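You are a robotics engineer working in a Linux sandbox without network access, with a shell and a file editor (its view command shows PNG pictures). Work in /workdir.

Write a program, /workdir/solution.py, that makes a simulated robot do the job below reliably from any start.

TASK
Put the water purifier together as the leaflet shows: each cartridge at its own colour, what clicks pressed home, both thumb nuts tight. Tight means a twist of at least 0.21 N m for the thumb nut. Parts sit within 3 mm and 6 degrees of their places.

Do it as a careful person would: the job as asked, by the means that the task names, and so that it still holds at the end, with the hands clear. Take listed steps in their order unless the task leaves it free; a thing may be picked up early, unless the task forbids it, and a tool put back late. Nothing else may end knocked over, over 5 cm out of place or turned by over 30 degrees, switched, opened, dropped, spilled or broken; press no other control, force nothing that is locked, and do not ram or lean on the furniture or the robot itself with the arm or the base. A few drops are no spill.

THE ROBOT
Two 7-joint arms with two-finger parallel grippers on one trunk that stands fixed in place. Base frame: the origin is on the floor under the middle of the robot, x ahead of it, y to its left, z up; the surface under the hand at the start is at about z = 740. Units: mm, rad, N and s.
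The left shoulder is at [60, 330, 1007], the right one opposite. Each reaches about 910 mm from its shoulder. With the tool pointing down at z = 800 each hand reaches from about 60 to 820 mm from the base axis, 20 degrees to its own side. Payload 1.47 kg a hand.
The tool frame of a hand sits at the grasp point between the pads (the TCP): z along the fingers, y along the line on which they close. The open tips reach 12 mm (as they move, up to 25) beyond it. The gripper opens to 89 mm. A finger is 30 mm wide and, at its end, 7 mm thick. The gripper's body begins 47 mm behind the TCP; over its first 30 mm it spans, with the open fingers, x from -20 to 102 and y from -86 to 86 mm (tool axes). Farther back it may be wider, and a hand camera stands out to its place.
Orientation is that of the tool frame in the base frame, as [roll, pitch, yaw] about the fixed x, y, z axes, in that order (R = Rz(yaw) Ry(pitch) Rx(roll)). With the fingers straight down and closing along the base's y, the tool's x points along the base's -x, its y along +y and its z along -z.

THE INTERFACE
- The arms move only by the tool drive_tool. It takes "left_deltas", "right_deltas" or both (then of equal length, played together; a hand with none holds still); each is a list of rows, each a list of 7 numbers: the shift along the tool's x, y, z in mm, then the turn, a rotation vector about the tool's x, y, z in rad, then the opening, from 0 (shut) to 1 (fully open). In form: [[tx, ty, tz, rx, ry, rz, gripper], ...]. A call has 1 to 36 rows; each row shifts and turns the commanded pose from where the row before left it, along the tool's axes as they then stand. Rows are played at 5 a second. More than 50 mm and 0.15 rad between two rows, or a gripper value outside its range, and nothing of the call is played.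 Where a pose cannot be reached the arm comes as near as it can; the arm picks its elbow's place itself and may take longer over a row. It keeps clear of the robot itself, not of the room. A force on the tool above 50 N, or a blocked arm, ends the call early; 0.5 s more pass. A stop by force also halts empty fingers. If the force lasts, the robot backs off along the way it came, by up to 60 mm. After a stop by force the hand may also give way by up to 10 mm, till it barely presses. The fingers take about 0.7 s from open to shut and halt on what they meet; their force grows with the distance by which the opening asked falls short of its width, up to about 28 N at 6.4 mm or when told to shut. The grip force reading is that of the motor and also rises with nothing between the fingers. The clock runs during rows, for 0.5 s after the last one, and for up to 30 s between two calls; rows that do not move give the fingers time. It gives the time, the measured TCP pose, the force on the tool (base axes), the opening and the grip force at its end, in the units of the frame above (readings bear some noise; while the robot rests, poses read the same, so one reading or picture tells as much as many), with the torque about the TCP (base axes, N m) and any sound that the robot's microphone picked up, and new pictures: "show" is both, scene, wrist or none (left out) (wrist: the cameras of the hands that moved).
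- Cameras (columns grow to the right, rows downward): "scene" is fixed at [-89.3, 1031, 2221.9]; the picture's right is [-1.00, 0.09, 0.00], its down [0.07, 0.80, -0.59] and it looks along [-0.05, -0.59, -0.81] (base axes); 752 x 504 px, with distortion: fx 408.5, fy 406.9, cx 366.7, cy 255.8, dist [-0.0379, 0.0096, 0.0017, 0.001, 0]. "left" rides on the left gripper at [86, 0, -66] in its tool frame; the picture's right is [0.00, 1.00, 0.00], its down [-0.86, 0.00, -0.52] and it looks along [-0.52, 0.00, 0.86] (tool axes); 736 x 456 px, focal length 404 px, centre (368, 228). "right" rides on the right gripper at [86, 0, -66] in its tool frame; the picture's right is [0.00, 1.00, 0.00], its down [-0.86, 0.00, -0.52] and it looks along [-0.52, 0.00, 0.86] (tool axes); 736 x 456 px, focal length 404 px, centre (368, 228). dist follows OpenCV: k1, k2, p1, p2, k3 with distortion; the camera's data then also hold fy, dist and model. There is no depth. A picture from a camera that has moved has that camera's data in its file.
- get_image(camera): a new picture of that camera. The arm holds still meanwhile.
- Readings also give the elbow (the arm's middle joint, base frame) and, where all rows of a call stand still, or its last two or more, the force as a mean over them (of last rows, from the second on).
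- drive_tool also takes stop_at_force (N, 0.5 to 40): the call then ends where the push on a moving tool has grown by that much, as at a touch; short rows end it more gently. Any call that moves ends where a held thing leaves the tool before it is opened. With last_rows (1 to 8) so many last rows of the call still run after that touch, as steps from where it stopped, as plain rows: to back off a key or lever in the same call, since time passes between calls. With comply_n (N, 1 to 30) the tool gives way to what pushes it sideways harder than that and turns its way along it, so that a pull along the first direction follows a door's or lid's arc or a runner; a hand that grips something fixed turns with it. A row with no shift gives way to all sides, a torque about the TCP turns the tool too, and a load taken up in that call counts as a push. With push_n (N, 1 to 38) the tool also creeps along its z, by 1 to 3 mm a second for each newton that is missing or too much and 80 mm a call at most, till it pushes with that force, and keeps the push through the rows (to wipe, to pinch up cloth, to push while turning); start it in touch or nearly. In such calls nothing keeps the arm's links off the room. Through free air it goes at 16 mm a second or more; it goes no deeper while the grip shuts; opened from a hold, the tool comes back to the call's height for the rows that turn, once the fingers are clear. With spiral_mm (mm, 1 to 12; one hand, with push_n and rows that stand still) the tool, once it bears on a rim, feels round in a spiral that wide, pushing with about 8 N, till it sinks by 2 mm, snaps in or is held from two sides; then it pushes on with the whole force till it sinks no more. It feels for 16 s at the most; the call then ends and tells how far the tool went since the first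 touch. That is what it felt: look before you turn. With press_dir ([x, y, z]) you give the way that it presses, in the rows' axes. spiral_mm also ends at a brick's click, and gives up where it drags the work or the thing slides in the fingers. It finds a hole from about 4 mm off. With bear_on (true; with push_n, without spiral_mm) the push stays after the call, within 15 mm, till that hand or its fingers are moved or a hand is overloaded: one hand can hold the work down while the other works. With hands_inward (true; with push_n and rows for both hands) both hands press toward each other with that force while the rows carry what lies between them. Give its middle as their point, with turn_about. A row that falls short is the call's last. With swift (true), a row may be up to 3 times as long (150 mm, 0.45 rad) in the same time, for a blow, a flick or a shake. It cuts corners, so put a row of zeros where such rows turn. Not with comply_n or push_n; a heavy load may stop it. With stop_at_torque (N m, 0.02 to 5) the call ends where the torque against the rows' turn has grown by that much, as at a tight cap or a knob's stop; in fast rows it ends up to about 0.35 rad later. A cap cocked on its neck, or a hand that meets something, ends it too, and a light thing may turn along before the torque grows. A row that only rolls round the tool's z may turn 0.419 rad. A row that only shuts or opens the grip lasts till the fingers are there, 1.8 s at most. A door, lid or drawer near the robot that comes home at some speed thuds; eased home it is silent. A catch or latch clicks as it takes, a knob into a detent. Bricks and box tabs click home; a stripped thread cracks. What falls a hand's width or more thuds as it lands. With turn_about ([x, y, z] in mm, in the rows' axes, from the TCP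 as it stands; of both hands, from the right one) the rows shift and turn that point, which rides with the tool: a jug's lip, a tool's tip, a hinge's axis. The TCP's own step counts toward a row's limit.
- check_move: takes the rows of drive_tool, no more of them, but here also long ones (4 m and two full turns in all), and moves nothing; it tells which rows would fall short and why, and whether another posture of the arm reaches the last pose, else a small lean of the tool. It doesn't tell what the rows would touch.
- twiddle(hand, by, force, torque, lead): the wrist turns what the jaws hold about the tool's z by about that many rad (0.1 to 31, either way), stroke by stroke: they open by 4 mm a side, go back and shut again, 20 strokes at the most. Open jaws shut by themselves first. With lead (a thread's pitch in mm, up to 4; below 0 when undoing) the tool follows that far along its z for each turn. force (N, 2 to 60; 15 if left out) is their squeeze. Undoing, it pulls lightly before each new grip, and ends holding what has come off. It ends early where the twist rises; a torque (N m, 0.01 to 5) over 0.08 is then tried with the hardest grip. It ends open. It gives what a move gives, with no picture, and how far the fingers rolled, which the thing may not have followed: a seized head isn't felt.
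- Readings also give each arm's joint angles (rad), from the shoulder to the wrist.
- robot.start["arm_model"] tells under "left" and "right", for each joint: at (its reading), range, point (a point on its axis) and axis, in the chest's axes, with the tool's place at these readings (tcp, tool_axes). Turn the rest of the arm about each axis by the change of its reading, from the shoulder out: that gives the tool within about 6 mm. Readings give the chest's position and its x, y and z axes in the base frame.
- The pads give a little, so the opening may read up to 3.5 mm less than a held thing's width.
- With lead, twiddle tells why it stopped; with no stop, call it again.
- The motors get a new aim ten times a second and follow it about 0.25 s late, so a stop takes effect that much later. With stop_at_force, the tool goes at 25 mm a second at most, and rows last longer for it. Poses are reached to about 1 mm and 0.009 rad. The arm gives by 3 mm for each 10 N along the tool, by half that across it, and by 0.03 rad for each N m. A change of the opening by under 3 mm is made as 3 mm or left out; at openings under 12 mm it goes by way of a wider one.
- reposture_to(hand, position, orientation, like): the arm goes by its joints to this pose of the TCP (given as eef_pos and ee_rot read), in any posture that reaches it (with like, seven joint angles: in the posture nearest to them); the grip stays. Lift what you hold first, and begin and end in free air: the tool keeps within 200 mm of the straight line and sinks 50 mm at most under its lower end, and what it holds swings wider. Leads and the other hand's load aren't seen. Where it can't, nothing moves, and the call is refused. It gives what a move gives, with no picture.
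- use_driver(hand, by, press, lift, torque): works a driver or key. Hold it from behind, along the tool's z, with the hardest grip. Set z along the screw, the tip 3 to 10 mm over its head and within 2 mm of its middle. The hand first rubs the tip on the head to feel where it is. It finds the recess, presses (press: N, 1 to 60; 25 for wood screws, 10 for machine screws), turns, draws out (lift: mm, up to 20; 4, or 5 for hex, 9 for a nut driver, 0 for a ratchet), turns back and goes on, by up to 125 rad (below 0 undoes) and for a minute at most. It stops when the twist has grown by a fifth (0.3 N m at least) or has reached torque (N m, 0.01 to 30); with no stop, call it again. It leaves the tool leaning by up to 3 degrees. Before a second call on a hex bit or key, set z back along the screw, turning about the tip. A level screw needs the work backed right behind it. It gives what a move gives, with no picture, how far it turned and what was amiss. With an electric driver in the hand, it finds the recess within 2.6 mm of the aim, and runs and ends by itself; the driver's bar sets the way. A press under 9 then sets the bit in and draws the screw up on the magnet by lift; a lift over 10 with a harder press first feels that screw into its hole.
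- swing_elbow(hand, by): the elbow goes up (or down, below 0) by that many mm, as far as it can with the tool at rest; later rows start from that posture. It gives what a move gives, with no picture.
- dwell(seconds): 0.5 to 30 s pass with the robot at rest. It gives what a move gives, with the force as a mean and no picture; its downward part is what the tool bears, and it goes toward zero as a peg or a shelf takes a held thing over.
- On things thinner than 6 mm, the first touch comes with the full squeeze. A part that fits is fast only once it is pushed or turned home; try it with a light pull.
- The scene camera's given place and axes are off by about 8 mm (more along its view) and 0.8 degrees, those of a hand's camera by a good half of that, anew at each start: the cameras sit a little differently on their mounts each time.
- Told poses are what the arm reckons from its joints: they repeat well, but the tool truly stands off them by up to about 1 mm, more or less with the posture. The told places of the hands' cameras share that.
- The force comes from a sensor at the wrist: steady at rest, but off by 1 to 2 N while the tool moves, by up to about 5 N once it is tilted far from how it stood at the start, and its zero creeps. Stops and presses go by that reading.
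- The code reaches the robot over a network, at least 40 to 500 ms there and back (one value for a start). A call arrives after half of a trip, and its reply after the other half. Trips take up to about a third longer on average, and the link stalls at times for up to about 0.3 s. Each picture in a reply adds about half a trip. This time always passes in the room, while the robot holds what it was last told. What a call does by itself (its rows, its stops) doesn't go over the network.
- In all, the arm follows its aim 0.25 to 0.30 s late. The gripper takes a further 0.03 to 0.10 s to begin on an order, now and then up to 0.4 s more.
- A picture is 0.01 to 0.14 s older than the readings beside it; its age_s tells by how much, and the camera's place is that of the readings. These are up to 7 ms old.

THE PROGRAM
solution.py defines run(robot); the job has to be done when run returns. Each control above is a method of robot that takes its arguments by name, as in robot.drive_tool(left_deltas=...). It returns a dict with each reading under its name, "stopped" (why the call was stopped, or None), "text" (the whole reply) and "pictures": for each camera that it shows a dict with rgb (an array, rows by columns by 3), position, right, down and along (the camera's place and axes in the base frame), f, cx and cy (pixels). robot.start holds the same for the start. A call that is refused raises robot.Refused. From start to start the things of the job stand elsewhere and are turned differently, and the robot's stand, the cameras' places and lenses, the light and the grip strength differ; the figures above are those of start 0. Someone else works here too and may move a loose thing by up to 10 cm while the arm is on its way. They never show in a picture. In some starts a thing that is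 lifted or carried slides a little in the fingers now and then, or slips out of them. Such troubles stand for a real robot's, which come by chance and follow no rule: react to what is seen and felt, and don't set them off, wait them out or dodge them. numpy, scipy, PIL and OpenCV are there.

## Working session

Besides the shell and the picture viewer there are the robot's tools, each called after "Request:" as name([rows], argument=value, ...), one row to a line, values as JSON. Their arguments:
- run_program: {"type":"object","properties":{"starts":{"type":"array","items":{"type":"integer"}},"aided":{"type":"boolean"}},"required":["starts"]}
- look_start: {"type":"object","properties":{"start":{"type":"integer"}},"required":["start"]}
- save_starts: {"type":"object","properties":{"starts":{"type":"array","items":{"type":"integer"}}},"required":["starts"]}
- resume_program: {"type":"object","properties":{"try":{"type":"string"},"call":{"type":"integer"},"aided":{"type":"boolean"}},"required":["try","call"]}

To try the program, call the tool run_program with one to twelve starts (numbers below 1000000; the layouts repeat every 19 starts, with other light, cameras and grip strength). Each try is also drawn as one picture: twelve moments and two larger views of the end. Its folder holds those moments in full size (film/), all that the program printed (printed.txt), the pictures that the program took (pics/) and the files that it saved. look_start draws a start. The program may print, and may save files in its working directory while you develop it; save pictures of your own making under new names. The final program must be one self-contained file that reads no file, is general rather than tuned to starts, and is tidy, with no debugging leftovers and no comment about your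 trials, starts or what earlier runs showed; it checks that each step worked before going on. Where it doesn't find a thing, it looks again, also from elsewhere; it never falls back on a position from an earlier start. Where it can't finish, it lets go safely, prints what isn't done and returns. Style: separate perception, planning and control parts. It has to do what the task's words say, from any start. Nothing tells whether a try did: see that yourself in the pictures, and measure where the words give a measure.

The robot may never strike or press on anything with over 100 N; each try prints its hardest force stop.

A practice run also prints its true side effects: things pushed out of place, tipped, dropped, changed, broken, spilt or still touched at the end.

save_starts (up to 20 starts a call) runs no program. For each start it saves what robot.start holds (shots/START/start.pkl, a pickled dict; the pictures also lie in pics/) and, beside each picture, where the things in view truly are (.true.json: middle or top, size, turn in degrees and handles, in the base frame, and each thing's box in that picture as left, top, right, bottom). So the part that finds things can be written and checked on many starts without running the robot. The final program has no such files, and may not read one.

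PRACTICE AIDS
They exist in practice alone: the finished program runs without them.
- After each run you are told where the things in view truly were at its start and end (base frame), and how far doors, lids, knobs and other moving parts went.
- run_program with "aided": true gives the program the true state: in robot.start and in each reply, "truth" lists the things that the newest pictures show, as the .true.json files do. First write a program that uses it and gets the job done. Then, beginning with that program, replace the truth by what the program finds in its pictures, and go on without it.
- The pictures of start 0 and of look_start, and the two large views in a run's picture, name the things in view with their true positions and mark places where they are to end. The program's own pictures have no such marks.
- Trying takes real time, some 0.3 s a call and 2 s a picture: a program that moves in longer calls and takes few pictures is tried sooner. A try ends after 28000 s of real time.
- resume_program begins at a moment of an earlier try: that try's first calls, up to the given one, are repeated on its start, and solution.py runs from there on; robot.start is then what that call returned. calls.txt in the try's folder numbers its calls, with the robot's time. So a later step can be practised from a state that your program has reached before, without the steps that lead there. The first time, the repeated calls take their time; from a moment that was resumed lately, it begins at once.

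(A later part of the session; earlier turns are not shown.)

```bash
cd /workdir && cat src/c_sight.py
```

```text
# ======================================================================================
# Perception
# ======================================================================================

# Typical log(red / green) and log(blue / green) of each paint, with the base as white.
TINTS = [(WHITE, 0.0, 0.0), (BOARD, 0.17, -0.2), (BOARD, 0.25, -0.35), (TABLE, -0.08, -0.085),
         (SLATE, -0.06, 0.09), (YELLOW, 0.17, -0.85), (GREEN, -0.4, -0.35), (BLUE, -0.35, 0.35),
         (RED, 0.7, -0.1), (TEAL, -0.55, -0.02)]
TINT_GRID = np.stack(np.meshgrid(*[np.arange(-200, 200) / 100] * 2, indexing="ij"), -1)
TINT_TABLE = np.array([t[0] for t in TINTS], np.uint8)[
    np.argmin([norm(TINT_GRID - t[1:], axis=2) for t in TINTS], 0)]

# How well a pixel's class (column) suits a surface's paint (row), given shade and gloss.
SUITS = np.eye(12, dtype=np.float32)
SUITS[WHITE, [GREY, BLACK]] = 0.8, 0.4
SUITS[BLACK, [GREY, SLATE]] = 0.5, 0.2
SUITS[SLATE, [GREY, BLACK]] = 0.6, 0.7
SUITS[SHINY, WHITE:] = 1


def classify(image, white):
    """The paint that each pixel shows."""
    level = np.log((cv2.GaussianBlur(image.astype(np.float32), (0, 0), 0.8) + 3) / np.float32(white + 3))
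    index = ((level[..., ::2] - level[..., 1:2]) * 100 + 200.5).clip(0, 399).astype(int)
    paints, light = TINT_TABLE[index[..., 0], index[..., 1]], level[..., 1]
    paints[(paints == WHITE) & (light < -0.45)] = GREY
    paints[(paints == GREY) & (light < -0.85)] = BLACK
    paints[(paints <= SLATE) & (light < np.where(paints == BOARD, -1.9, -1.4))] = BLACK
    return paints


def glitter(image):
    """From 0 to 1: how restless the brightness is round each pixel, as on polished metal."""
    level = np.log(image[..., 1].astype(np.float32) + 10)
    detail = abs(level - cv2.GaussianBlur(level, (0, 0), 3))
    return (cv2.GaussianBlur(detail, (0, 0), 2) * 15 - 0.2).clip(0, 1)


class Eye:
    """What is learnt about a hand's camera: how it sits on its mount, and its white."""

    def __init__(self):
        self.mount = np.zeros(6)
        self.white = np.array([190.0, 190.0, 190.0])
        self.tools = []

    def steady(self, camera, tool):
        """The tool's pose as it follows from the camera's, which bears less noise."""
        self.tools.append(inverse(camera) @ tool)
        tools = np.array(self.tools)
        return camera @ frame(tools[:, :3, 3].mean(0), Rotation.from_matrix(tools[:, :3, :3]).mean().as_matrix())


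class View:
    """One picture of a hand's camera, with the hand's pose and opening."""

    def __init__(self, picture, eye, tool, width):
        self.image = cv2.GaussianBlur(np.ascontiguousarray(picture["rgb"], np.uint8), (0, 0), 0.6)
        axes = np.stack([picture["right"], picture["down"], picture["along"]], 1)
        self.told = frame(picture["position"], Rotation.from_matrix(axes).as_matrix())
        self.eye, self.tool, self.width = eye, eye.steady(self.told, tool), width
        self.focal, self.middle = picture["f"], np.array([picture["cx"], picture["cy"]], float)
        self.size = np.array(self.image.shape[1::-1])
        self.drift = np.zeros(6)
        self.fingers = Shape([Solid(box(*b), shows="none") for b in finger_boxes(width)])
        self.paints = classify(self.image, eye.white)

    @property
    def pose(self):
        offset = self.eye.mount + self.drift
        return self.told @ frame(offset[:3], turn(offset[3:]))

    def project(self, points, margin=0):
        """Pixels of points, and which of them lie in the picture."""
        pose = self.pose
        x, y, z = (pose[:3, :3].T @ (points - pose[:3, 3]).reshape(-1, 3).T).reshape(3, *points.shape[:-1])
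        scale = self.focal / np.maximum(z, 1)
        x, y = self.middle[0] + x * scale, self.middle[1] + y * scale
        right, bottom = self.size - 1 - margin
        return np.stack([x, y], -1), (z > 15) & (x >= margin) & (x <= right) & (y >= margin) & (y <= bottom)

    def at_height(self, pixels, z):
        """Where the rays through pixels meet a level."""
        pose = self.pose
        rays = np.c_[(pixels - self.middle) / self.focal, np.ones(len(pixels))] @ pose[:3, :3].T
        return pose[:3, 3] + rays * ((z - pose[2, 3]) / np.minimum(rays[:, 2], -1e-3))[:, None]

    def cover(self, bodies, margin):
        """Which pixels are taken up by the fingers or by shapes at given poses."""
        mask = np.zeros(self.image.shape[:2], np.uint8)
        back = inverse(self.pose)
        for shape, pose in [*bodies, (self.fingers, self.tool)]:
            for solid in shape.solids:
                corners = place(pose, solid.corners)
                corners = corners[place(back, corners)[:, 2] > 10]
                if len(corners) > 2:
                    outline = cv2.convexHull(np.rint(self.project(corners)[0]).astype(np.int32))
                    cv2.fillConvexPoly(mask, outline, 1)
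        return cv2.dilate(mask, np.ones((2 * margin + 1,) * 2, np.uint8)) > 0

    def read(self, picture, pixels):
        x, y = ((pixels[..., k] + 0.5).clip(0, self.size[k] - 1).astype(np.int32) for k in (0, 1))
        return picture.reshape(-1, *picture.shape[2:]).take(y * self.size[0] + x, 0)


class Match:
    """The edges of a shape at a pose, matched with those of a picture within `reach` px.
    An outline must border on the right paint; a lenient match takes any strong edge too."""

    def __init__(self, view, shape, pose, others, reach, lenient=False):
        camera = view.pose
        eye = camera[:3, 3]
        sight = place(inverse(pose), eye) - shape.points
        front1, front2 = (sight * shape.normals1).sum(1), (sight * shape.normals2).sum(1)
        outline = (front1 > 0) != (front2 > 0)
        crease = shape.crease & (np.minimum(front1, front2) > 0.12 * norm(sight, axis=1))
        pixels, inside = view.project(place(pose, shape.points), 4)
        index = np.flatnonzero((outline | crease) & inside)
        points = place(pose, shape.points[index])
        outward = unit(shape.normals1 + shape.normals2)[index] @ pose[:3, :3].T
        clear = ~shape.hides(pose, points + 0.4 * outward, eye, -0.1)
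        for other, at in [*others, (view.fingers, view.tool)]:
            clear &= ~other.hides(at, points + 3 * unit(eye - points), eye, 1.0)
        index, self.points, outward = index[clear], points[clear], outward[clear]
        self.index, self.pixels, self.outline = index, pixels[index], outline[index]

        local = place(inverse(camera), self.points)
        plane = np.cross(local, shape.tangents[index] @ (camera[:3, :3].T @ pose[:3, :3]).T)
        plane *= np.where((plane * (outward @ camera[:3, :3])).sum(1) < 0, -1, 1)[:, None]
        plane /= norm(plane[:, :2], axis=1, keepdims=True) + 1e-9
        self.normals = plane[:, :2]
        self.slopes = plane @ camera[:3, :3].T * view.focal / local[:, 2:]
        slant = norm(np.cross(unit(self.points - eye), shape.tangents[index] @ pose[:3, :3].T), axis=1)
        self.length = shape.length[index] * slant * view.focal / local[:, 2]
        self.paint, self.faint = shape.paint[index], shape.faint[index]
        self.tolerance = (0.6 * view.focal / local[:, 2]).clip(1.3, 2.5)
        self.offsets, self.trust = self._search(view, reach, lenient)

    def _search(self, view, reach, lenient):
        if not len(self.points):
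            return np.zeros(0), np.zeros(0)
        step = 0.5 if reach < 5 else 1.0
        lag, count = int(1 / step), int(reach / step)
        along = np.arange(-count - 4 * lag, count + 4 * lag + 1) * step
        line = (self.pixels[:, None] + along[:, None] * self.normals[:, None]).astype(np.float32)
        aside = (self.normals[:, None, ::-1] * [1, -1]).astype(np.float32)
        profile = sum(cv2.remap(view.image, line + k * aside, None, cv2.INTER_LINEAR,
                                borderMode=cv2.BORDER_REPLICATE).astype(np.float32)
                      for k in (-1, 0, 1)) / 3
        worn = SUITS[self.paint[:, None], view.read(view.paints, line)].cumsum(1) / (3 * lag)
        spots = np.arange(4 * lag, len(along) - 4 * lag)
        steep = [norm(profile[:, spots + k + 1] - profile[:, spots + k - 1], axis=2) / (2 * step)
                 for k in (-1, 0, 1)]
        inner = worn[:, spots - lag] - worn[:, spots - 4 * lag]
        outer = worn[:, spots + 4 * lag - 1] - worn[:, spots + lag - 1]
        fitting = np.where(self.outline[:, None], inner - outer, np.minimum(inner, outer))
        least = np.select([self.paint < 0, self.paint == SHINY], [1.0, 0.6], 0.03)[:, None]
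        fitting = np.maximum(fitting.clip(least, 1), lenient * (steep[1] / 25 - 0.3).clip(0, 0.7))
        trust = fitting * (steep[1] / 8).clip(0, 1) * (steep[1] >= np.maximum(steep[0], steep[2]))
        merit = trust * steep[1] ** 0.3 * np.exp(-(along[spots] / reach) ** 2)
        best = np.arange(len(line)), merit.argmax(1)
        before, peak, after = (s[best] for s in steep)
        nudge = 0.5 * (before - after) / np.minimum(before - 2 * peak + after, -1e-3)
        return along[spots][best[1]] + step * nudge.clip(-0.5, 0.5), trust[best]

    def agreement(self):
        """Length of the edges that are found in place, and of all that should show (px)."""
        found = (abs(self.offsets) < self.tolerance) * (self.trust * 2).clip(0, 1)
        return np.array([found, np.where(self.faint, found, 1)]) @ self.length


class Guess:
    """A shape's pose to be adjusted to views, with how far it may stray along given axes."""

    def __init__(self, shape, pose, views, others, slack, axes=np.eye(3), lenient=False):
        self.shape, self.pose, self.views, self.others = shape, pose.copy(), views, others
        self.anchor, self.lenient = pose.copy(), lenient
        self.stiffness = np.kron(np.eye(2), axes.T) / np.array(slack, float)[:, None]

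    @property
    def centre(self):
        return place(self.pose, self.shape.centre)

    def strayed(self):
        return np.r_[self.centre - place(self.anchor, self.shape.centre),
                     turn_vector(self.pose[:3, :3] @ self.anchor[:3, :3].T)]

    def matches(self, reach):
        return [Match(view, self.shape, self.pose, self.others, reach, self.lenient) for view in self.views]

    def weigh(self):
        """Notes the share of its edges that are found, and the evidence that they give."""
        found, due = sum((m.agreement() for m in self.matches(3)), np.zeros(2))
        self.agreement, self.evidence, self.due = found / (due + 10), found - 0.7 * (due - found), due
        return self


DRIFT_SLACK = np.array([0.4, 0.4, 0.4, 0.002, 0.002, 0.002])
MOUNT_SLACK = np.array([3, 3, 6, 0.012, 0.012, 0.012])


def adjust(guesses, reaches, drifting=(), eyes=()):
    """Moves the guesses onto the edges in their views (robust Gauss-Newton). The drift of
    the views in `drifting` and the mounts of `eyes` are estimated along with them."""
    column = {item: slice(6 * k, 6 * k + 6) for k, item in enumerate([*guesses, *drifting, *eyes])}
    size = 6 * len(column)
    for reach in reaches:
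        prior, pull = np.zeros((size, size)), np.zeros(size)
        for item, where in column.items():
            if item in guesses:
                stiffness, strayed = item.stiffness, item.strayed()
            elif item in eyes:
                stiffness, strayed = np.diag(1 / MOUNT_SLACK), item.mount
            else:
                stiffness, strayed = np.diag(1 / DRIFT_SLACK), item.drift
            prior[where, where] = stiffness.T @ stiffness
            pull[where] = -prior[where, where] @ strayed
        rows, offsets, weights = [np.zeros((0, size))], [[]], [[]]
        for guess in guesses:
            for view, match in zip(guess.views, guess.matches(reach)):
                block, camera = np.zeros((len(match.points), size)), view.pose
                block[:, column[guess]] = np.c_[match.slopes,
                                                np.cross(match.points - guess.centre, match.slopes)]
                lever = np.cross(match.points - camera[:3, 3], match.slopes)
                for item in (view, view.eye):
                    if item in column:
                        block[:, column[item]] = -np.c_[match.slopes @ camera[:3, :3],
                                                        lever @ camera[:3, :3]]
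                rows.append(block)
                offsets.append(match.offsets)
                weights.append(match.trust * np.minimum(match.length, 8) / 6)
        rows, offsets, weights = np.vstack(rows), np.concatenate(offsets), np.concatenate(weights)
        change = np.zeros(size)
        for scale in np.array([0.6, 0.4, 0.25, 0.2, 0.2]) * reach:
            weighted = rows.T * (weights / (1 + ((offsets - rows @ change) / scale) ** 2))
            change = np.linalg.solve(weighted @ rows + prior, weighted @ offsets + pull)
        for item, where in column.items():
            if item in guesses:
                item.pose = shifted(turned(item.pose, change[where][3:], item.centre), change[where][:3])
            elif item in eyes:
                item.mount = item.mount + change[where]
            else:
                item.drift = item.drift + change[where]
```

```bash
cd /workdir && cat src/d_scene.py
```

```text
FREE = (8, 8, 8, 0.3, 0.3, 0.5)
LEVEL = (8, 8, 8, 0.004, 0.004, 0.5)
RESTING = (8, 8, 0.3, 0.004, 0.004, 0.5)
SURE, CLEAR, PLAIN = 0.5, 0.75, 0.85
CELL, AREA_CORNER, AREA_CELLS = 4.0, np.array([200.0, -800.0]), (225, 400)


def moved(kind, first, second):
    """How far the farthest point of a part goes between two poses."""
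    points = kind.skin if kind.turns else kind.skin * EZ
    return norm(place(first, points) - place(second, points), axis=1).max()


def rests_of(kind, up):
    """The axes of a part that may point up; of a round part's sides, the one nearest `up`."""
    if not kind.turns:
        return np.array([rest if rest[2] else unit(up * [1, 1, 0] + 1e-9 * EX) for rest in kind.rests])
    return np.vstack([kind.rests, -kind.rests[kind.rests[:, 2] == 0]])


def lies_flat(kind, pose):
    return (rests_of(kind, pose[2, :3]) @ pose[2, :3]).max() > 0.99


def shown(maps, points, weights=1.0):
    """The mean of each view's map (value, weight) over groups of points (n, k, 3)."""
    weights = np.broadcast_to(weights, points.shape[:2])
    total, weight = 0, 0.4 * weights.sum(1) + 1e-6
    for view, values in maps.items():
        pixels, inside = view.project(points)
        value = np.einsum("nkc,nk->nc", view.read(values, pixels), inside * weights)
        total, weight = total + value[:, 0], weight + value[:, 1]
    return total / weight


def hole_evidence(bar):
    """How far the holes bear out a guess at the bar: only they tell where it is lengthwise."""
    return Guess(BAR_HOLES, bar.pose, bar.views, bar.others, FREE).weigh().evidence


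def hole_shifts(bar):
    """The likeliest shifts of a guess at the bar that put its holes on round spots."""
    along, top, apart = np.arange(-300.0, 301), 6.0 * (bar.pose[2, 2] > 0), int(POST_YS[0] - POST_YS[1])
    points = place(bar.pose, along[:, None, None] * EY + np.vstack([top * EZ, ring(8, top, count=8)]))
    spots = np.zeros(len(along))
    for view in bar.views:
        pixels, inside = view.project(points)
        colours = view.read(view.image, pixels).astype(float)
        spots += inside.all(1) * norm(colours[:, 1:] - colours[:, :1], axis=2).min(1)
    merit = gaussian_filter1d(spots[:-apart] + spots[apart:], 2)
    peaks = np.flatnonzero(merit == maximum_filter1d(merit, 13))
    return along[peaks[np.argsort(-merit[peaks])[:3]]] + apart / 2


class Part:
    """A piece of the kit: where it is (None if lost) and the views that show it there."""

    def __init__(self, kind):
        self.kind, self.pose, self.views, self.agreement = kind, None, [], 0.0
        self.slot, self.last_pose, self.misses = None, None, 0

    def lose(self):
        if self.pose is not None:
            self.last_pose = self.pose
        if self.slot is not None:
            self.slot.part, self.slot.tight = None, False
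        self.pose, self.views, self.slot = None, [], None

    def take(self, guess):
        self.pose, self.views, self.agreement = guess.pose, guess.views, guess.agreement

    @property
    def centre(self):
        return place(self.pose, self.kind.shape.centre)


class Scene:
    """All that is known of the things on the table."""

    def __init__(self):
        self.eyes = {side: Eye() for side in SIDES}
        self.chance = np.random.default_rng(1)
        self.base, self.board, self.base_doubtful = Part(BASE), None, False
        self.socket_paints, self.stands, self.surveyed = [], {}, False
        self.parts = [Part(kind) for kind in (*CARTRIDGES.values(), KNOB, BAR, GRID, LINK,
                                              LINK, SPOUT, NUT, NUT)]
        self.seen, self.bare = np.zeros((2, *AREA_CELLS))
        self.furniture = np.zeros(AREA_CELLS)

    def bodies(self, *but):
        return [(part.kind.shape, part.pose) for part in (self.base, *self.parts)
                if part.pose is not None and part not in but]

    def home_for(self, part, slot):
        """The pose at home in a slot that is nearest to how the part is turned now."""
        home = self.base.pose @ slot.home
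        if part.kind is BAR and part.pose[2, 2] < 0:
            home = home @ turned(frame(), np.pi * EY, BAR.middle)
        upright = turn(shortest_turn(part.pose[:3, 2], home[:3, 2])) @ part.pose[:3, :3]
        angle, turns = heading(frame(rotation=home[:3, :3].T @ upright)), part.kind.turns
        if turns:
            angle = np.round(angle * turns / (2 * np.pi)) * 2 * np.pi / turns
        return home @ spin(angle * EZ)

    def ground(self, points):
        """The height of the board or the table under points."""
        local = place(inverse(self.board), points)
        on_board = (abs(local[..., :2]) < BOARD_SHAPE.corners.max(0)[:2]).all(-1)
        return self.board[2, 3] - np.where(on_board, 0, BOARD_THICKNESS)

    # ---- The base, which also serves to calibrate the cameras

    def find_base(self, view):
        """Looks for four discs of different colours in a row. Tells whether it found them."""
        level = TABLE_TOP + BOARD_THICKNESS
        discs = []
        for paint in CARTRIDGE_PAINTS:
            _, _, stats, middles = cv2.connectedComponentsWithStats(np.uint8(view.paints == paint))
            spots = view.at_height(middles[1:], level + PLATE_TOP)
            depth = place(inverse(view.pose), spots)[:, 2]
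            areas = stats[1:, cv2.CC_STAT_AREA] * (depth / view.focal) ** 2
            discs += [(paint, spot) for spot, area in zip(spots, areas) if 120 < area < 700]
        best = None
        for (_, first), (_, last) in itertools.permutations(discs, 2):
            if abs(norm(first - last) - (SOCKET_YS[0] - SOCKET_YS[-1])) > 15:
                continue
            along = unit(first - last)
            pose = frame((first + last) / 2 - PLATE_TOP * EZ, np.c_[np.cross(along, EZ), along, EZ])
            sockets = [place(pose, np.array([0, y, PLATE_TOP])) for y in SOCKET_YS]
            paints = [next((p for p, spot in discs if norm(spot - s) < 9), None) for s in sockets]
            if set(paints) == set(CARTRIDGE_PAINTS):
                guess = Guess(BASE.shape, pose, [view], [], (20, 20, 8, 0.01, 0.01, 0.1))
                adjust([guess], (10, 7, 5, 4, 3, 2))
                guess.weigh()
                if guess.agreement > 0.6 and (best is None or guess.agreement > best.agreement):
                    best, self.socket_paints = guess, paints
        if best is not None:
            self.base.pose = best.pose
        return best is not None

    def calibrate(self, views):
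        """Fits the base and the cameras' mounts and whites to views from many sides."""
        eyes = list({view.eye: None for view in views})
        level = frame([*self.base.pose[:2, 3], TABLE_TOP + BOARD_THICKNESS], turn(heading(self.base.pose) * EZ))
        guess = Guess(BASE.shape, level, views, [], (20, 20, 0.5, 0.0005, 0.0005, 0.1))
        adjust([guess], (16, 16, 12, 10, 7, 5, 4), eyes=eyes)
        adjust([guess], (3, 2.5, 2, 2), views, eyes)
        self.base.pose = guess.pose
        top = place(guess.pose, box((-30, 30), (-60, 0, 60), [BLOCK_TOP]))
        for eye in eyes:
            own = [view for view in views if view.eye is eye]
            eye.white = np.median(np.vstack([view.read(view.image, view.project(top)[0])[view.project(top)[1]]
                                             for view in own]), 0)
            for view in own:
                view.paints = classify(view.image, eye.white)
        return guess.weigh().agreement > 0.7

    def find_board(self, views):
        guess = Guess(BOARD_SHAPE, self.base.pose, views, self.bodies(), (60, 60, 0.01, 1e-4, 1e-4, 0.2))
        adjust([guess], (60, 40, 20, 10, 5, 3))
        self.board = guess.pose

    # ---- Furniture: whatever large thing covers the table beside the board

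    def map_furniture(self, views):
        """Maps what covers the table. Next to the board, rounded corners are taken as square."""
        cells = AREA_CORNER + CELL * np.moveaxis(np.indices(AREA_CELLS), 0, -1)
        points = np.dstack([cells, np.full(AREA_CELLS, self.board[2, 3] - BOARD_THICKNESS)])
        on_board = self.ground(points) > points[..., 2] + 1
        for view in views:
            pixels, inside = view.project(points)
            inside &= ~view.read(view.cover([(BOARD_SHAPE, self.board), *self.bodies()], 3), pixels)
            table = cv2.erode(np.uint8(view.paints == TABLE), np.ones((3, 3), np.uint8))
            self.seen += inside
            self.bare += inside & (view.read(table, pixels) > 0)
        nearest = distance_transform_edt((self.seen == 0) | on_board, return_distances=False, return_indices=True)
        covered = np.uint8((self.bare <= 0.3 * self.seen)[tuple(nearest)] & ~on_board)
        covered = cv2.morphologyEx(covered, cv2.MORPH_CLOSE, np.ones((5, 5), np.uint8))
        covered = cv2.morphologyEx(covered, cv2.MORPH_OPEN, np.ones((17, 17), np.uint8))
        beside = covered & cv2.dilate(np.uint8(on_board), np.ones((51, 51), np.uint8))
        for column, row, columns, rows, _ in cv2.connectedComponentsWithStats(beside)[2][1:]:
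            piece = np.s_[row:row + rows, column:column + columns]
            if beside[piece].mean() > 0.6:
                covered[piece] |= ~on_board[piece]
        self.furniture = CELL * (cv2.distanceTransform(covered, cv2.DIST_L2, 5)
                                 - cv2.distanceTransform(1 - covered, cv2.DIST_L2, 5)).clip(-99, 99)

    def into_furniture(self, points):
        """How far points stand within the furniture's outline; below zero beside it."""
        index = (points[..., :2] - AREA_CORNER) / CELL
        return map_coordinates(self.furniture, np.moveaxis(index, -1, 0), order=1, mode="nearest")

    # ---- Close looks at things whose place is roughly known

    def track(self, part, view, slack, jolts=(), axes=np.eye(3)):
        """The part fitted to one view. Unless that is clear, it is tried from nudged and
        from jolted poses too. Of two fits that are as good, the nearer one is taken."""
        others, best, most = self.bodies(part), None, -np.inf
        nudges = 2 * np.r_[np.eye(6)[:3], -np.eye(6)[:3]]
        for jolt, reach, enough in [(np.zeros(6), 7, 1), *[(nudge, 5, 0.9) for nudge in nudges],
                                    *[(jolt, 14, CLEAR + 0.05) for jolt in (np.zeros(6), *jolts)]]:
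            if best is not None and best.agreement > enough:
                break
            guess = Guess(part.kind.shape, part.pose, [view], others, slack, axes, lenient=True)
            guess.pose = shifted(turned(part.pose, axes @ jolt[3:], part.centre), axes @ jolt[:3])
            adjust([guess], [r for r in (14, 10, 7, 5, 3.5, 3, 2.5) if r <= reach])
            guess.weigh()
            merit = guess.evidence - 0.03 * guess.due * min(moved(part.kind, part.pose, guess.pose), 4)
            if merit > most:
                best, most = guess, merit
        return best

    def confirm(self, part, view):
        """Refines where a part lies, or finds it nearby. Tells whether it still lay there."""
        guess, before = self.track(part, view, (2, 2, 0.6, 0.02, 0.02, 0.05)), part.pose
        belied = part.kind is BAR and hole_evidence(guess) < -5
        if self.convincing(part.kind, guess) and moved(part.kind, before, guess.pose) < 5 and not belied:
            rival = guess if part.kind is BAR else self._best_of_kin(part.kind, guess)
            mistaken = rival.agreement > guess.agreement + 0.08 and rival.evidence > guess.evidence
            part.take(rival if mistaken else guess)
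            return not mistaken
        self.find(part, [view], part.centre, least=PLAIN)
        return False

    def track_held(self, part, view):
        """Refines how a part sits between the fingers. Tells whether it could be made out."""
        jolts = [np.array([x, 0, z, 0, angle, 0]) for x, z, angle in
                 ((0, 7, 0), (0, -7, 0), (7, 0, 0), (-7, 0, 0), (0, 0, 0.2), (0, 0, -0.2),
                  (0, 14, 0), (0, 0, 0.4), (0, 0, -0.4))]
        guess = self.track(part, view, (2, 0.6, 1.5, 0.02, 0.06, 0.02), jolts, view.tool[:3, :3])
        if self.convincing(part.kind, guess, 0.4):
            part.take(guess)
            return True
        return False

    def track_base(self, view):
        """Refines the base's pose, and that of all that is fitted to it."""
        jolts = [np.array([x, y, 0, 0, 0, 0]) for x in (-8, 8) for y in (-8, 8)]
        guess = self.track(self.base, view, (2, 2, 0.5, 0.002, 0.002, 0.01), jolts)
        if guess.agreement > SURE:
            self.move_base(guess.pose)
        return guess.agreement > SURE or guess.due < 150

    def move_base(self, pose):
        for part in self.parts:
            if part.slot is not None:
                part.pose = pose @ inverse(self.base.pose) @ part.pose
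        self.base.pose = pose

    def refind_base(self, views):
        """Searches the views for a base that has been pushed. Tells whether it is found."""
        fitted = [part for part in self.parts if part.slot is not None]
        others, pose = self.bodies(self.base, *fitted), self.base.pose
        maps = {view: np.dstack([SUITS[WHITE, view.paints], np.ones(view.paints.shape, np.float32)])
                * ~view.cover(others, 1)[..., None] for view in views}
        inner = box(np.linspace(-112, 39, 7), np.linspace(-149, 149, 13), [PLATE_TOP])
        outer = np.vstack([box((-126, 53), np.linspace(-150, 150, 13), [0]),
                           box(np.linspace(-115, 42, 7), (-163, 163), [0])])
        poses = pose[None]
        for spread_mm in (50, 20, 10, 5, 3, 1.5):
            jolt = self.chance.normal(0, spread_mm, (600, 3))
            poses = poses[np.arange(600) % len(poses)] @ frame(jolt * (1, 1, 0), turn(jolt * EZ / 250))
            poses = poses[np.argsort(shown(maps, place(poses, outer)) - shown(maps, place(poses, inner)))[:15]]
        for candidate in poses[:5]:
            self.move_base(candidate)
            guess = Guess(BASE.shape, candidate, views, self.bodies(self.base), (20, 20, 0.5, 0.002, 0.002, 0.2))
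            adjust([guess], (14, 10, 7, 5, 3, 2))
            if guess.weigh().agreement > 0.65:
                self.move_base(guess.pose)
                return True
        self.move_base(pose)
        return False

    def audit(self, views, *but):
        """Searches anew for the parts, unless they are fast, whose places the views show to be empty."""
        for part in self.parts:
            fast = part.slot is not None and (part.slot.clicks or part.slot.tight)
            if part.pose is not None and part not in but and part.kind.paint != SHINY and not fast:
                guess = Guess(part.kind.shape, part.pose, views, self.bodies(part), FREE)
                suits = self.suits(part.kind, guess)
                if len(suits) > 24 and suits.mean() < (0.4 if guess.weigh().agreement < 0.3 else 0.2):
                    self.find(part, views, part.centre)

    # ---- Loose parts

    def find(self, part, views, near=None, within=160, least=SURE, hints=()):
        """Searches the views for a part, anywhere or near a point. Tells whether it is found."""
        kind, others, best = part.kind, self.bodies(part), None
        part.lose()
        hints = [*hints] + [part.last_pose] * (part.last_pose is not None)
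        if not views:
            return False
        proposals = [self._propose(kind, views, others, near, within, on_base)
                     for on_base in (False, True)[:1 + self.surveyed]]
        for pose in itertools.chain(hints, *proposals):
            guess = self._best_of_kin(kind, self.refine(kind, pose, views, others))
            if kind is BAR and (len(guess.views) < 2 or hole_evidence(guess) < 20):
                continue
            lone = len(guess.views) < 2 <= len(views)
            if lone and not lies_flat(kind, guess.pose):
                continue
            if self.convincing(kind, guess, least) and self.possible(kind, guess.pose, others):
                best = guess if best is None or guess.evidence > best.evidence else best
                if guess.agreement > CLEAR and not lone:
                    break
        if best is not None:
            part.take(best)
        return best is not None

    def find_missing(self, views):
        """Searches for all parts that are not known: the clear cases first, the doubtful twice."""
        missing = [part for part in self.parts if part.pose is None]
        for part in missing:
            self.find(part, views, least=SURE if part.kind in CARTRIDGES.values() else 0.7)
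        for part in missing + missing:
            if part.pose is None or part.agreement < CLEAR:
                self.find(part, views)
        for part in missing:
            self.note_stand(part)
        self.surveyed = True

    def note_stand(self, part):
        """Notes the holder in which the spout stands, or the blocks on which the bar lies."""
        shape = {SPOUT: SPOUT_HOLDER, BAR: BAR_BLOCKS}.get(part.kind)
        if shape and part.pose is not None and abs(part.pose[2, 2]) > 0.95 and shape not in self.stands:
            level = frame(part.pose[:3, 3], turn(heading(part.pose) * EZ))
            level[2, 3] = self.ground(level[:3, 3]) if part.kind is SPOUT else part.centre[2] - 3
            self.stands[shape] = level

    def convincing(self, kind, guess, least=SURE):
        """Whether edges and paint bear a guess out. Gloss may hide the paint of a clear one."""
        if kind.paint == SHINY and guess.agreement > max(least, PLAIN):
            return True
        glossy = kind.paint == SHINY or guess.agreement > CLEAR
        return guess.agreement > least and self.suits(kind, guess).mean() > (0.25 if glossy else 0.5)

    def possible(self, kind, pose, others):
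        """Whether a part could stay in a pose: it has to lie flat on the ground or bear on
        something, and must not stand within anything."""
        probes, points, back = place(pose, kind.probes), place(pose, kind.shape.points), inverse(pose)
        sunk = self.sinking(kind, pose)
        within, borne = np.zeros(len(probes), bool), self.into_furniture(points).max() > -5
        for shape, at in [*others, *self.stands.items()]:
            if norm(place(at, shape.centre) - place(pose, kind.shape.centre)) < shape.radius + kind.shape.radius + 4:
                within |= np.any([s.contains(place(inverse(at), probes), 1.5) for s in shape.solids], 0)
                borne |= shape.distance(place(inverse(at), points)).min() < 3.5
                borne |= kind.shape.distance(place(back @ at, shape.corners)).min() < 3.5
        borne |= kind.shape.distance(place(back @ self.board, BOARD_SHAPE.points)).min() < 4
        borne |= lies_flat(kind, pose) and sunk > (-18 if kind is BAR else -3)
        return borne and sunk < 4 and within.mean() < 0.15

    def _best_of_kin(self, kind, guess):
        """Tries the poses in which a part would look much the same."""
        if guess.agreement < 0.22 or kind in (SPOUT, BASE):
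            return guess
        if kind is BAR:
            changes = [frame(shift * EY) for shift in hole_shifts(guess)]
        elif kind in (LINK, NUT, KNOB):
            axis = EY if kind is LINK else unit(np.cross(guess.pose[2, :3], EZ) + 1e-9 * EX)
            changes = [turned(frame(), k * np.pi / 2 * axis, kind.middle) for k in (1, 2, 3)]
        else:
            changes = [turned(frame(), np.pi * EX, kind.middle)]
        rivals = [guess]
        for pose in guess.pose @ np.array(changes):
            rise = self.sinking(kind, pose) - self.sinking(kind, guess.pose) if kind in (NUT, KNOB) else 0
            rivals.append(self.refine(kind, shifted(pose, rise * EZ), guess.views, guess.others))
        odds = np.array([1 + 0.15 * (r.pose[2, 2] > 0.7) - 0.3 * (not self.possible(kind, r.pose, r.others))
                         for r in rivals])
        agreement = odds * [rival.agreement for rival in rivals]
        evidence = odds * [rival.evidence for rival in rivals]
        best = rivals[np.where(agreement > agreement.max() - 0.15, evidence, -np.inf).argmax()]
        return self._best_of_kin(kind, best) if best.evidence > 1.02 * abs(guess.evidence) else best

    def sinking(self, kind, pose):
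        """How deep a part's lowest corner lies under the ground; below zero if it floats."""
        corners = place(pose, kind.shape.corners)
        return (self.ground(corners) - corners[:, 2]).max()

    def refine(self, kind, pose, views, others, reaches=(8, 6, 4, 3, 2.5, 2)):
        """Fits a pose freely, then as lying flat if that suits the pictures as well."""
        views = [view for view in views if view.project(place(pose, kind.probes))[1].mean() > 0.3]
        free = Guess(kind.shape, pose, views, others, FREE)
        adjust([free], reaches)
        free.weigh()
        up = free.pose[2, :3]
        rests = rests_of(kind, up)
        rest = free.pose[:3, :3] @ rests[(rests @ up).argmax()]
        level = turned(free.pose, shortest_turn(rest, EZ), free.centre)
        raised = kind is BAR and self.sinking(kind, level) < -6
        level = shifted(level, EZ * self.sinking(kind, level) * (not raised))
        far = norm(place(level, kind.probes) - place(free.pose, kind.probes), axis=1).max() > 7
        possible = self.possible(kind, free.pose, others)
        if far and (free.agreement < 0.3 or (free.agreement > CLEAR and possible)):
            return free
        flat = Guess(kind.shape, level, views, others, LEVEL if raised else RESTING)
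        adjust([flat], reaches if far else (4, 2.5, 2))
        flat.weigh()
        return free if possible and free.agreement > flat.agreement + (0 if far else 0.06) else flat

    @staticmethod
    def suits(kind, guess):
        """How well the pixels within a guess suit the part's paint."""
        points, values = place(guess.pose, kind.probes), [np.zeros(3)]
        for view in guess.views:
            pixels, open_to_view = view.project(points)
            for shape, pose in [*guess.others, (view.fingers, view.tool)]:
                open_to_view &= ~shape.hides(pose, points, view.pose[:3, 3], 0.0)
            values.append(SUITS[kind.paint, view.read(view.paints, pixels[open_to_view])])
        return np.concatenate(values)

    def _propose(self, kind, views, others, near, within, on_base):
        """Yields rough poses at which a part fills a patch of its paint in all views."""
        explained = [body for body in others if not (on_base and body[0] is BASE.shape)]
        headroom = STUD_TOP if on_base else 20
        seed_maps, crowd_maps, maps, seeds = {}, {}, {}, [np.zeros((0, 3))]
        for view in views:
            free = ~view.cover(explained, 2)
            known = np.where(view.cover(others, 1), np.float32(0.2), np.float32(1))
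            suits = patch = SUITS[kind.paint, view.paints] * free
            if kind is SPOUT:
                patch = np.float32(view.paints == SLATE) * free
                suits = np.maximum(suits, glitter(view.image) * ~view.cover(explained, 5))
            seed_maps[view], crowd_maps[view], maps[view] = (
                np.dstack([cv2.GaussianBlur(m, (0, 0), 1.2), np.maximum(known, m)])
                for m in (patch, np.maximum(patch, 1 - known), suits))
            spots = np.argwhere(seed_maps[view][..., 0] > 0.45)[:, ::-1]
            if len(spots):
                spots = spots[self.chance.integers(len(spots), size=min(30000, 4 * len(spots)))]
                spots = view.at_height(spots, TABLE_TOP + 5 + (headroom + 35) * self.chance.random(len(spots)))
                index = (spots[:, :2] - AREA_CORNER) / CELL
                spots = spots[((index > 0) & (index < AREA_CELLS)).all(1) & (self.into_furniture(spots) < 0)]
                if near is not None:
                    spots = spots[norm(spots[:, :2] - near[:2], axis=1) < within]
                seeds.append(spots[:2500])
        seeds = np.vstack(seeds)
        worth = shown(seed_maps, seeds[:, None] + 4 * np.r_[np.eye(3), -np.eye(3)])
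        seeds, worth = seeds[worth > 0.2], worth[worth > 0.2]
        worth *= 1 - 0.7 * shown(crowd_maps, seeds[:, None] + ring(min(kind.shape.radius + 10, 40), 0, count=10))
        worth *= (1 - 0.015 * (seeds[:, 2] - self.ground(seeds) - 2 * kind.shape.half[2] - headroom + 20)).clip(0.5, 1)
        for _ in range(16):
            seeds, worth = seeds[worth > 0.15], worth[worth > 0.15]
            if not len(seeds):
                return
            top = seeds[worth.argmax()]
            close = norm(seeds - top, axis=1) < np.clip(0.6 * kind.shape.radius, 15, 50)
            facing = {view: m for view, m in maps.items() if view.project(top, -2 * kind.shape.radius)[1]}
            value, pose = self._evolve(kind, seeds[close & (worth > 0.6 * worth.max())], facing, headroom)
            covers = {view: np.dstack([view.cover([(kind.shape, pose)], 3), np.ones_like(m[..., 0])])
                      for view, m in facing.items()}
            worth[close | (shown(covers, seeds[:, None]) > 0.35)] = 0
            if value > 0.15 and self.into_furniture(place(pose, kind.probes)).mean() < 0:
                yield pose

    def _evolve(self, kind, seeds, maps, headroom):
        """The best pose that a random search finds round the seeds, with its merit."""
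        chance, count = self.chance, 900
        ups = np.array([shortest_turn(rest, EZ) for rest in rests_of(kind, EX)])
        rotations = turn(chance.uniform(0, 7, (count, 1)) * EZ) @ turn(ups[chance.integers(len(ups), size=count)])
        flat = chance.random(count) < 0.6
        rotations[~flat] = turn(chance.normal(0, 0.3, ((~flat).sum(), 3))) @ rotations[~flat]
        inner = kind.probes[chance.integers(len(kind.probes), size=count)]
        inner = (kind.middle + 7 * EZ if kind is SPOUT else inner * 0.7 + kind.middle * 0.3) - kind.shape.centre
        centres = seeds[chance.integers(len(seeds), size=count)] - (rotations @ inner[..., None])[..., 0]
        hull = kind.shape.corners[::max(1, len(kind.shape.corners) // 40)]
        for spread_mm in (6, 5, 4, 3, 2, 1.5, 1, 0):
            poses = frame(centres - rotations @ kind.shape.centre, rotations)
            corners = place(poses, hull)
            sunk = (self.ground(corners) - corners[..., 2]).max(1)
            rise = (sunk - np.where(flat, 0, sunk.clip(-headroom, 2)))[:, None] * EZ
            poses, centres = shifted(poses, rise), centres + rise
            level = np.exp(-(poses[:, 2, :3] @ kind.shell_normals.T / 0.4) ** 2)
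            values = (shown(maps, place(poses, kind.probes)) + 0.02 * flat
                      - 0.4 * shown(maps, place(poses, kind.shell), level))
            order = np.argsort(-values)
            if not spread_mm:
                return values[order[0]], poses[order[0]]
            pick = np.repeat(np.r_[order[flat[order]][:int(3 * spread_mm)],
                                   order[~flat[order]][:int(3 * spread_mm)]], 10)
            flat, jolt = flat[pick], chance.normal(0, spread_mm, (len(pick), 6))
            jolt[::10], jolt[flat, 3:5] = 0, 0
            centres = centres[pick] + 0.7 * jolt[:, :3]
            rotations = turn(jolt[:, 3:] / kind.shape.radius) @ rotations[pick]
```

```bash
cd /workdir && sed -n 1,330p src/f_control.py
```

```text
# ======================================================================================
# Control
# ======================================================================================

class Mishap(Exception):
    """A step did not go as planned. The job can go on from a fresh look."""


class Obstacle(Mishap):
    """A hand has met something where nothing should be."""


class Refusal(Mishap):
    """The robot did not take a call; nothing has moved."""


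class Rig:
    """The robot, its newest readings, and whether the last thing heard was a part clicking home."""

    def __init__(self, robot):
        self.robot, self.reply, self.clicked = robot, robot.start, False

    def call(self, name, **arguments):
        try:
            self.reply = getattr(self.robot, name)(**arguments)
        except self.robot.Refused as refusal:
            raise Refusal(f"the robot refused a move: {refusal}") from refusal
        sounds = " ".join(line for line in self.reply["text"].splitlines() if line.startswith("heard"))
        for sound in re.findall("snap|click|pop", sounds):
            self.clicked = sound != "pop"
        stop = self.reply["stopped"] or ""
        if any(word in stop for word in ("left the tool", "limit", "blocked")):
            raise Mishap(stop)
        return bool(stop)


class Hand:
    """One arm with its gripper and camera."""

    def __init__(self, rig, side, arm, eye):
        self.rig, self.side, self.arm, self.eye = rig, side, arm, eye
        self.outward = 1 if side == "left" else -1
        self.asked, self.aim, self.parked = FULL_OPENING, None, False
        self.part, self.part_in_tool, self.part_width = None, None, None

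    def reading(self, name):
        return np.array(self.rig.reply[f"{self.side}_{name}"], float)

    @property
    def pose(self):
        return frame(self.reading("eef_pos"), Rotation.from_euler("xyz", self.reading("ee_rot")).as_matrix())

    @property
    def commanded(self):
        """The pose from which the next row starts. It is steadier than the measured one."""
        return self.pose if self.aim is None else self.aim

    @property
    def joints(self):
        return self.reading("joint angles")

    @property
    def width(self):
        return float(self.reading("gripper_width"))

    def play(self, steps, **options):
        """Plays steps (shift and turn in the tool's axes). Tells whether a stop ended them."""
        rows = [[*map(float, step), self.asked / FULL_OPENING] for step in steps]
        aim, self.aim, self.parked = self.commanded, None, False
        stopped = any(self.rig.call("drive_tool", **{self.side + "_deltas": rows[k:k + 36]}, **options)
                      for k in range(0, len(rows), 36))
        if not stopped and "push_n" not in options and "out of reach" not in self.rig.reply["text"]:
            self.aim = functools.reduce(np.matmul, frame(steps[:, :3], turn(steps[:, 3:])), aim)
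        return stopped

    def follow(self, poses, **options):
        poses = np.concatenate([self.commanded[None], poses])
        steps = inverse(poses[:-1]) @ poses[1:]
        return self.play(np.c_[steps[:, :3, 3], turn_vector(steps[:, :3, :3])], **options)

    def glide(self, target, step=30.0, **options):
        """Goes straight to a pose. Tells whether a stop ended the move."""
        return self.follow(between(self.commanded, target, step, 0.12), **options)

    def swing(self, target, posture):
        """Goes by the joints to a pose in free air, or else by rows along the same way."""
        self.aim, self.parked = None, False
        try:
            self.rig.call("reposture_to", hand=self.side, position=target[:3, 3].tolist(), like=posture.tolist(),
                          orientation=Rotation.from_matrix(target[:3, :3]).as_euler("xyz").tolist())
            self.aim = target
        except Refusal:
            way = [self.pose, *self.arm.chain(np.linspace(self.joints, posture, 12)[1:-1])[0], target]
            self.follow(np.concatenate([between(a, b, 30, 0.12) for a, b in zip(way, way[1:])]))
        self.expect(target)

    def expect(self, target):
        distance, angle = gap(self.pose, target)
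        if distance > 6 or angle > 0.08:
            self.aim = None
            raise Mishap(f"the {self.side} hand fell short by {distance:.0f} mm")

    def open(self, width):
        if abs(width - self.asked) > 2:
            self.asked = min(width, FULL_OPENING)
            self.play(np.zeros((1, 6)))

    def shut(self):
        self.asked = 0.0
        self.play(np.zeros((1, 6)))

    def holds(self, width):
        return -5 < self.width - width < 4

    def look(self):
        parked = self.parked
        self.play(np.zeros((1, 6)), show="wrist")
        self.parked = parked
        view = View(self.rig.reply["pictures"][self.side], self.eye, self.pose, self.width)
        if self.aim is None or gap(self.aim, view.tool)[0] > 1.5:
            self.aim = view.tool
        return view

    def feel_in(self, width):
        """Feels round in a spiral for the opening on whose rim the held part bears."""
        self.play(np.zeros((3, 6)), push_n=10, spiral_mm=width, press_dir=(-self.pose[2, :3]).tolist())
        self.ease()

    def ease(self):
        """Takes back as much of the command as makes the tool press down."""
        if gap(self.commanded, self.pose)[0] > 3:
            self.glide(self.pose, 8)
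        for _ in range(8):
            force = self.reading("contact_force")[2]
            if force < 7:
                return
            self.glide(shifted(self.commanded, 0.4 * force * EZ))
            self.aim = None

    def body(self):
        """Balls round the hand and what it holds."""
        width = float(round(self.width))
        if self.part is None:
            return hand_balls(width, width)
        return np.vstack([hand_balls(width, width), balls(1, place(self.part_in_tool, self.part.kind.skin))])


# Where each camera looks at first: offset from the base (ahead, outward), yaw, tilt, distance.
FIRST_LOOKS = ((630, 60), (630, 220), (480, 100), (700, 150))
BASE_LOOKS = ((-36, 0, -80, -15, 300), (-36, 30, 90, 35, 300))
TABLE_LOOKS = ((40, 290, 0, -5, 360), (-180, 250, 0, 5, 360), (-20, 330, -70, 25, 330))
PARKING = (280, 450, 1080)
NUT_WIDTH, NUT_OPENING, PITCH, TIGHT, WRIST_RANGE = 29.0, 42.0, 1.25, 0.32, 2.7
HARD_PRESS, RISKY, MOST_MISHAPS, MOST_MOVES = 34.0, 30.0, 25, 110


class Job:
    """Puts the kit together, step by step."""

    def __init__(self, robot):
        self.rig, self.scene = Rig(robot), Scene()
        self.planner = Planner(self.scene, robot.start)
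        self.hands = {side: Hand(self.rig, side, self.planner.arms[side], self.scene.eyes[side])
                      for side in SIDES}
        self.steps = []

    # ---- Getting about

    def park(self, hand):
        if not hand.parked:
            target = frame(np.multiply(PARKING, (1, hand.outward, 1)), turn(np.pi * EX))
            self.go(hand, target, hand.arm.posture(target[None])[0][0])
            hand.parked = True

    def travel(self, hand, target, posture):
        """Takes a hand through free air to a pose, with the other one out of the way."""
        for other in self.hands.values():
            if other is not hand:
                self.park(other)
        self.go(hand, target, posture)

    def go(self, hand, target, posture):
        if self.scene.board is None:
            hand.swing(target, posture)
            return
        room = Room(self.scene, hand.part)
        way = self.planner.route(hand.side, hand.joints, target, posture, hand.body(), room, hand.part is not None)
        if way is None:
            raise Mishap(f"no free way for the {hand.side} hand")
        if gap(hand.pose, way[0][0])[0] > 8:
            hand.glide(way[0][0])
        for corner in way[1:]:
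            hand.swing(*corner)
        if max(np.divide(gap(hand.pose, target), (2, 0.02))) > 1 and hand.glide(target, 20, stop_at_force=10):
            raise Obstacle(f"the {hand.side} hand met something on its way")
        hand.expect(target)

    def look_from(self, hand, tool, posture):
        """A list with the view from a pose; it is empty if the hand does not get there."""
        try:
            hand.open(FULL_OPENING if self.is_free(hand) else hand.asked)
            self.travel(hand, tool, posture)
        except Mishap:
            self.recover()
            return []
        hand.open(FULL_OPENING)
        return [hand.look()]

    def looks_round(self, point):
        """Yields the growing list of views of a point from several sides."""
        views = []
        for yaws, tilt in (((180, 150, 210), 0), ((90, 110, 130), 25), ((270, 250, 230), 25), ((180, 160, 200), -20)):
            tools = np.array([viewpoint(point, rad(yaw), rad(tilt), 300) for yaw in yaws])
            found = self.planner.best_posture(tools, FULL_OPENING)
            if found is not None:
                views = views + self.look_from(self.hands[found[0]], *found[1:])
                yield views

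    def is_free(self, hand):
        return self.scene.board is None or Room(self.scene).free(carried(hand.pose[None], hand.body()), 40)[0] > 30

    # ---- Finding things

    def survey_view(self, hand, point, yaw, tilt, distance):
        tool = viewpoint(point, np.pi + hand.outward * rad(yaw), rad(tilt), distance)
        postures, reached = hand.arm.posture(tool[None])
        return self.look_from(hand, tool, postures[0]) if reached[0] else []

    def survey_side(self, hand, looks):
        views = []
        for ahead, outward, *direction in looks:
            offset = (ahead, hand.outward * outward, 0)
            views += self.survey_view(hand, self.scene.base.pose[:3, 3] + offset, *direction)
        return views

    def survey(self):
        """Finds the base, calibrates the cameras on it, and finds the parts and the furniture."""
        scene, views = self.scene, []
        for (x, y), hand in itertools.product(FIRST_LOOKS, self.hands.values()):
            views = self.survey_view(hand, np.array([x, hand.outward * y, TABLE_TOP + BOARD_THICKNESS]), 0, 0, 390)
            if views and scene.find_base(views[0]):
                break
        else:
            raise Mishap("the base is not to be seen")
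        other, = set(self.hands.values()) - {hand}
        views += self.survey_side(hand, BASE_LOOKS + TABLE_LOOKS)
        views += self.survey_side(other, ((-15, 60, 0, 0, 390), *BASE_LOOKS, *TABLE_LOOKS))
        if not scene.calibrate(views):
            raise Mishap("the views of the base do not agree")
        scene.find_board(views)
        scene.map_furniture(views)
        scene.find_missing(views)
        self.steps = leaflet(scene.socket_paints)

    def search(self, part, slots):
        """Looks for a part near where it was last seen, then all over the table."""
        scene, views = self.scene, []
        hints = [scene.base.pose @ shifted(slot.home, slot.thread * EZ) for slot in slots]
        if part.last_pose is not None:
            near = np.array([*place(part.last_pose, part.kind.shape.centre)[:2], TABLE_TOP + 20])
            for views in self.looks_round(near):
                if len(views) > 1 and scene.find(part, views, near, 220, CLEAR, hints):
                    break
            if part.pose is not None or scene.find(part, views, near, 300, SURE, hints):
                scene.audit(views, part)
                return
        for hand in self.hands.values():
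            views = self.survey_side(hand, TABLE_LOOKS + BASE_LOOKS)
            if scene.find(part, views, hints=hints):
                scene.audit(views, part)
                return
        for x, y in itertools.product((380, 560, 780), (150, -150, 420, -420)):
            views = max(itertools.islice(self.looks_round(np.array([x, y, TABLE_TOP])), 2), key=len, default=[])
            if scene.find(part, views):
                return
        raise Mishap(f"the {part.kind.name} is not to be seen")

    def search_base(self):
        for views in self.looks_round(place(self.scene.base.pose, BASE.middle)):
            if len(views) > 1 and self.scene.refind_base(views):
                self.scene.base_doubtful = False
                self.scene.audit(views)
                return
        raise Mishap("the base is not to be seen")

    # ---- Handling

    def approach(self, move, opening):
        """Brings a hand in front of a part. Gives the tool's pose at the part as it is seen
        from there, or None if the part no longer lies as it did."""
        scene, hand, part = self.scene, self.hands[move.side], move.part
        start = backed(move.pick.tool, LOOK_BACK)
        if opening < hand.asked:
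            hand.open(opening)
        self.travel(hand, start, hand.arm.solve(move.pick.joints[None], start)[0][0])
        hand.open(opening)
        view, tool_in_part = hand.look(), inverse(part.pose) @ move.pick.tool
        scene.audit([view], part)
        if BASE.shape.distance(place(inverse(scene.base.pose), part.centre[None]))[0] < 40:
            scene.track_base(view)
        if not scene.confirm(part, view):
            return None
        tool = part.pose @ tool_in_part
        if gap(backed(tool, LOOK_BACK), hand.pose)[0] > 2:
            hand.glide(backed(tool, LOOK_BACK - 5))
        return tool

    def grasp(self, move):
        """Closes a hand on a part. Tells whether it did; it doesn't if the part has been moved."""
        hand, part = self.hands[move.side], move.part
        tool = self.approach(move, self.planner.opening(move))
        if tool is None:
            return False
        part.misses += 1
        if hand.glide(tool, 4, stop_at_force=6) and gap(hand.pose, tool)[0] > 3:
            raise Mishap(f"a finger met something on its way to the {part.kind.name}")
        hand.shut()
        if not hand.holds(move.grip.width):
            part.lose()
            raise Mishap(f"the fingers did not close on the {part.kind.name}")
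        centred = inverse(hand.pose) @ tool
        hand.part, hand.part_width = part, move.grip.width
        hand.part_in_tool = frame(centred[:3, 3] * (1, 0, 1)) @ inverse(move.grip.settled)
        part.pose, part.misses, self.rig.clicked = hand.pose @ hand.part_in_tool, 0, False
        return True

    def drag(self, move):
        """Draws a part that can't be gripped as it lies into the open, under a fingertip."""
```

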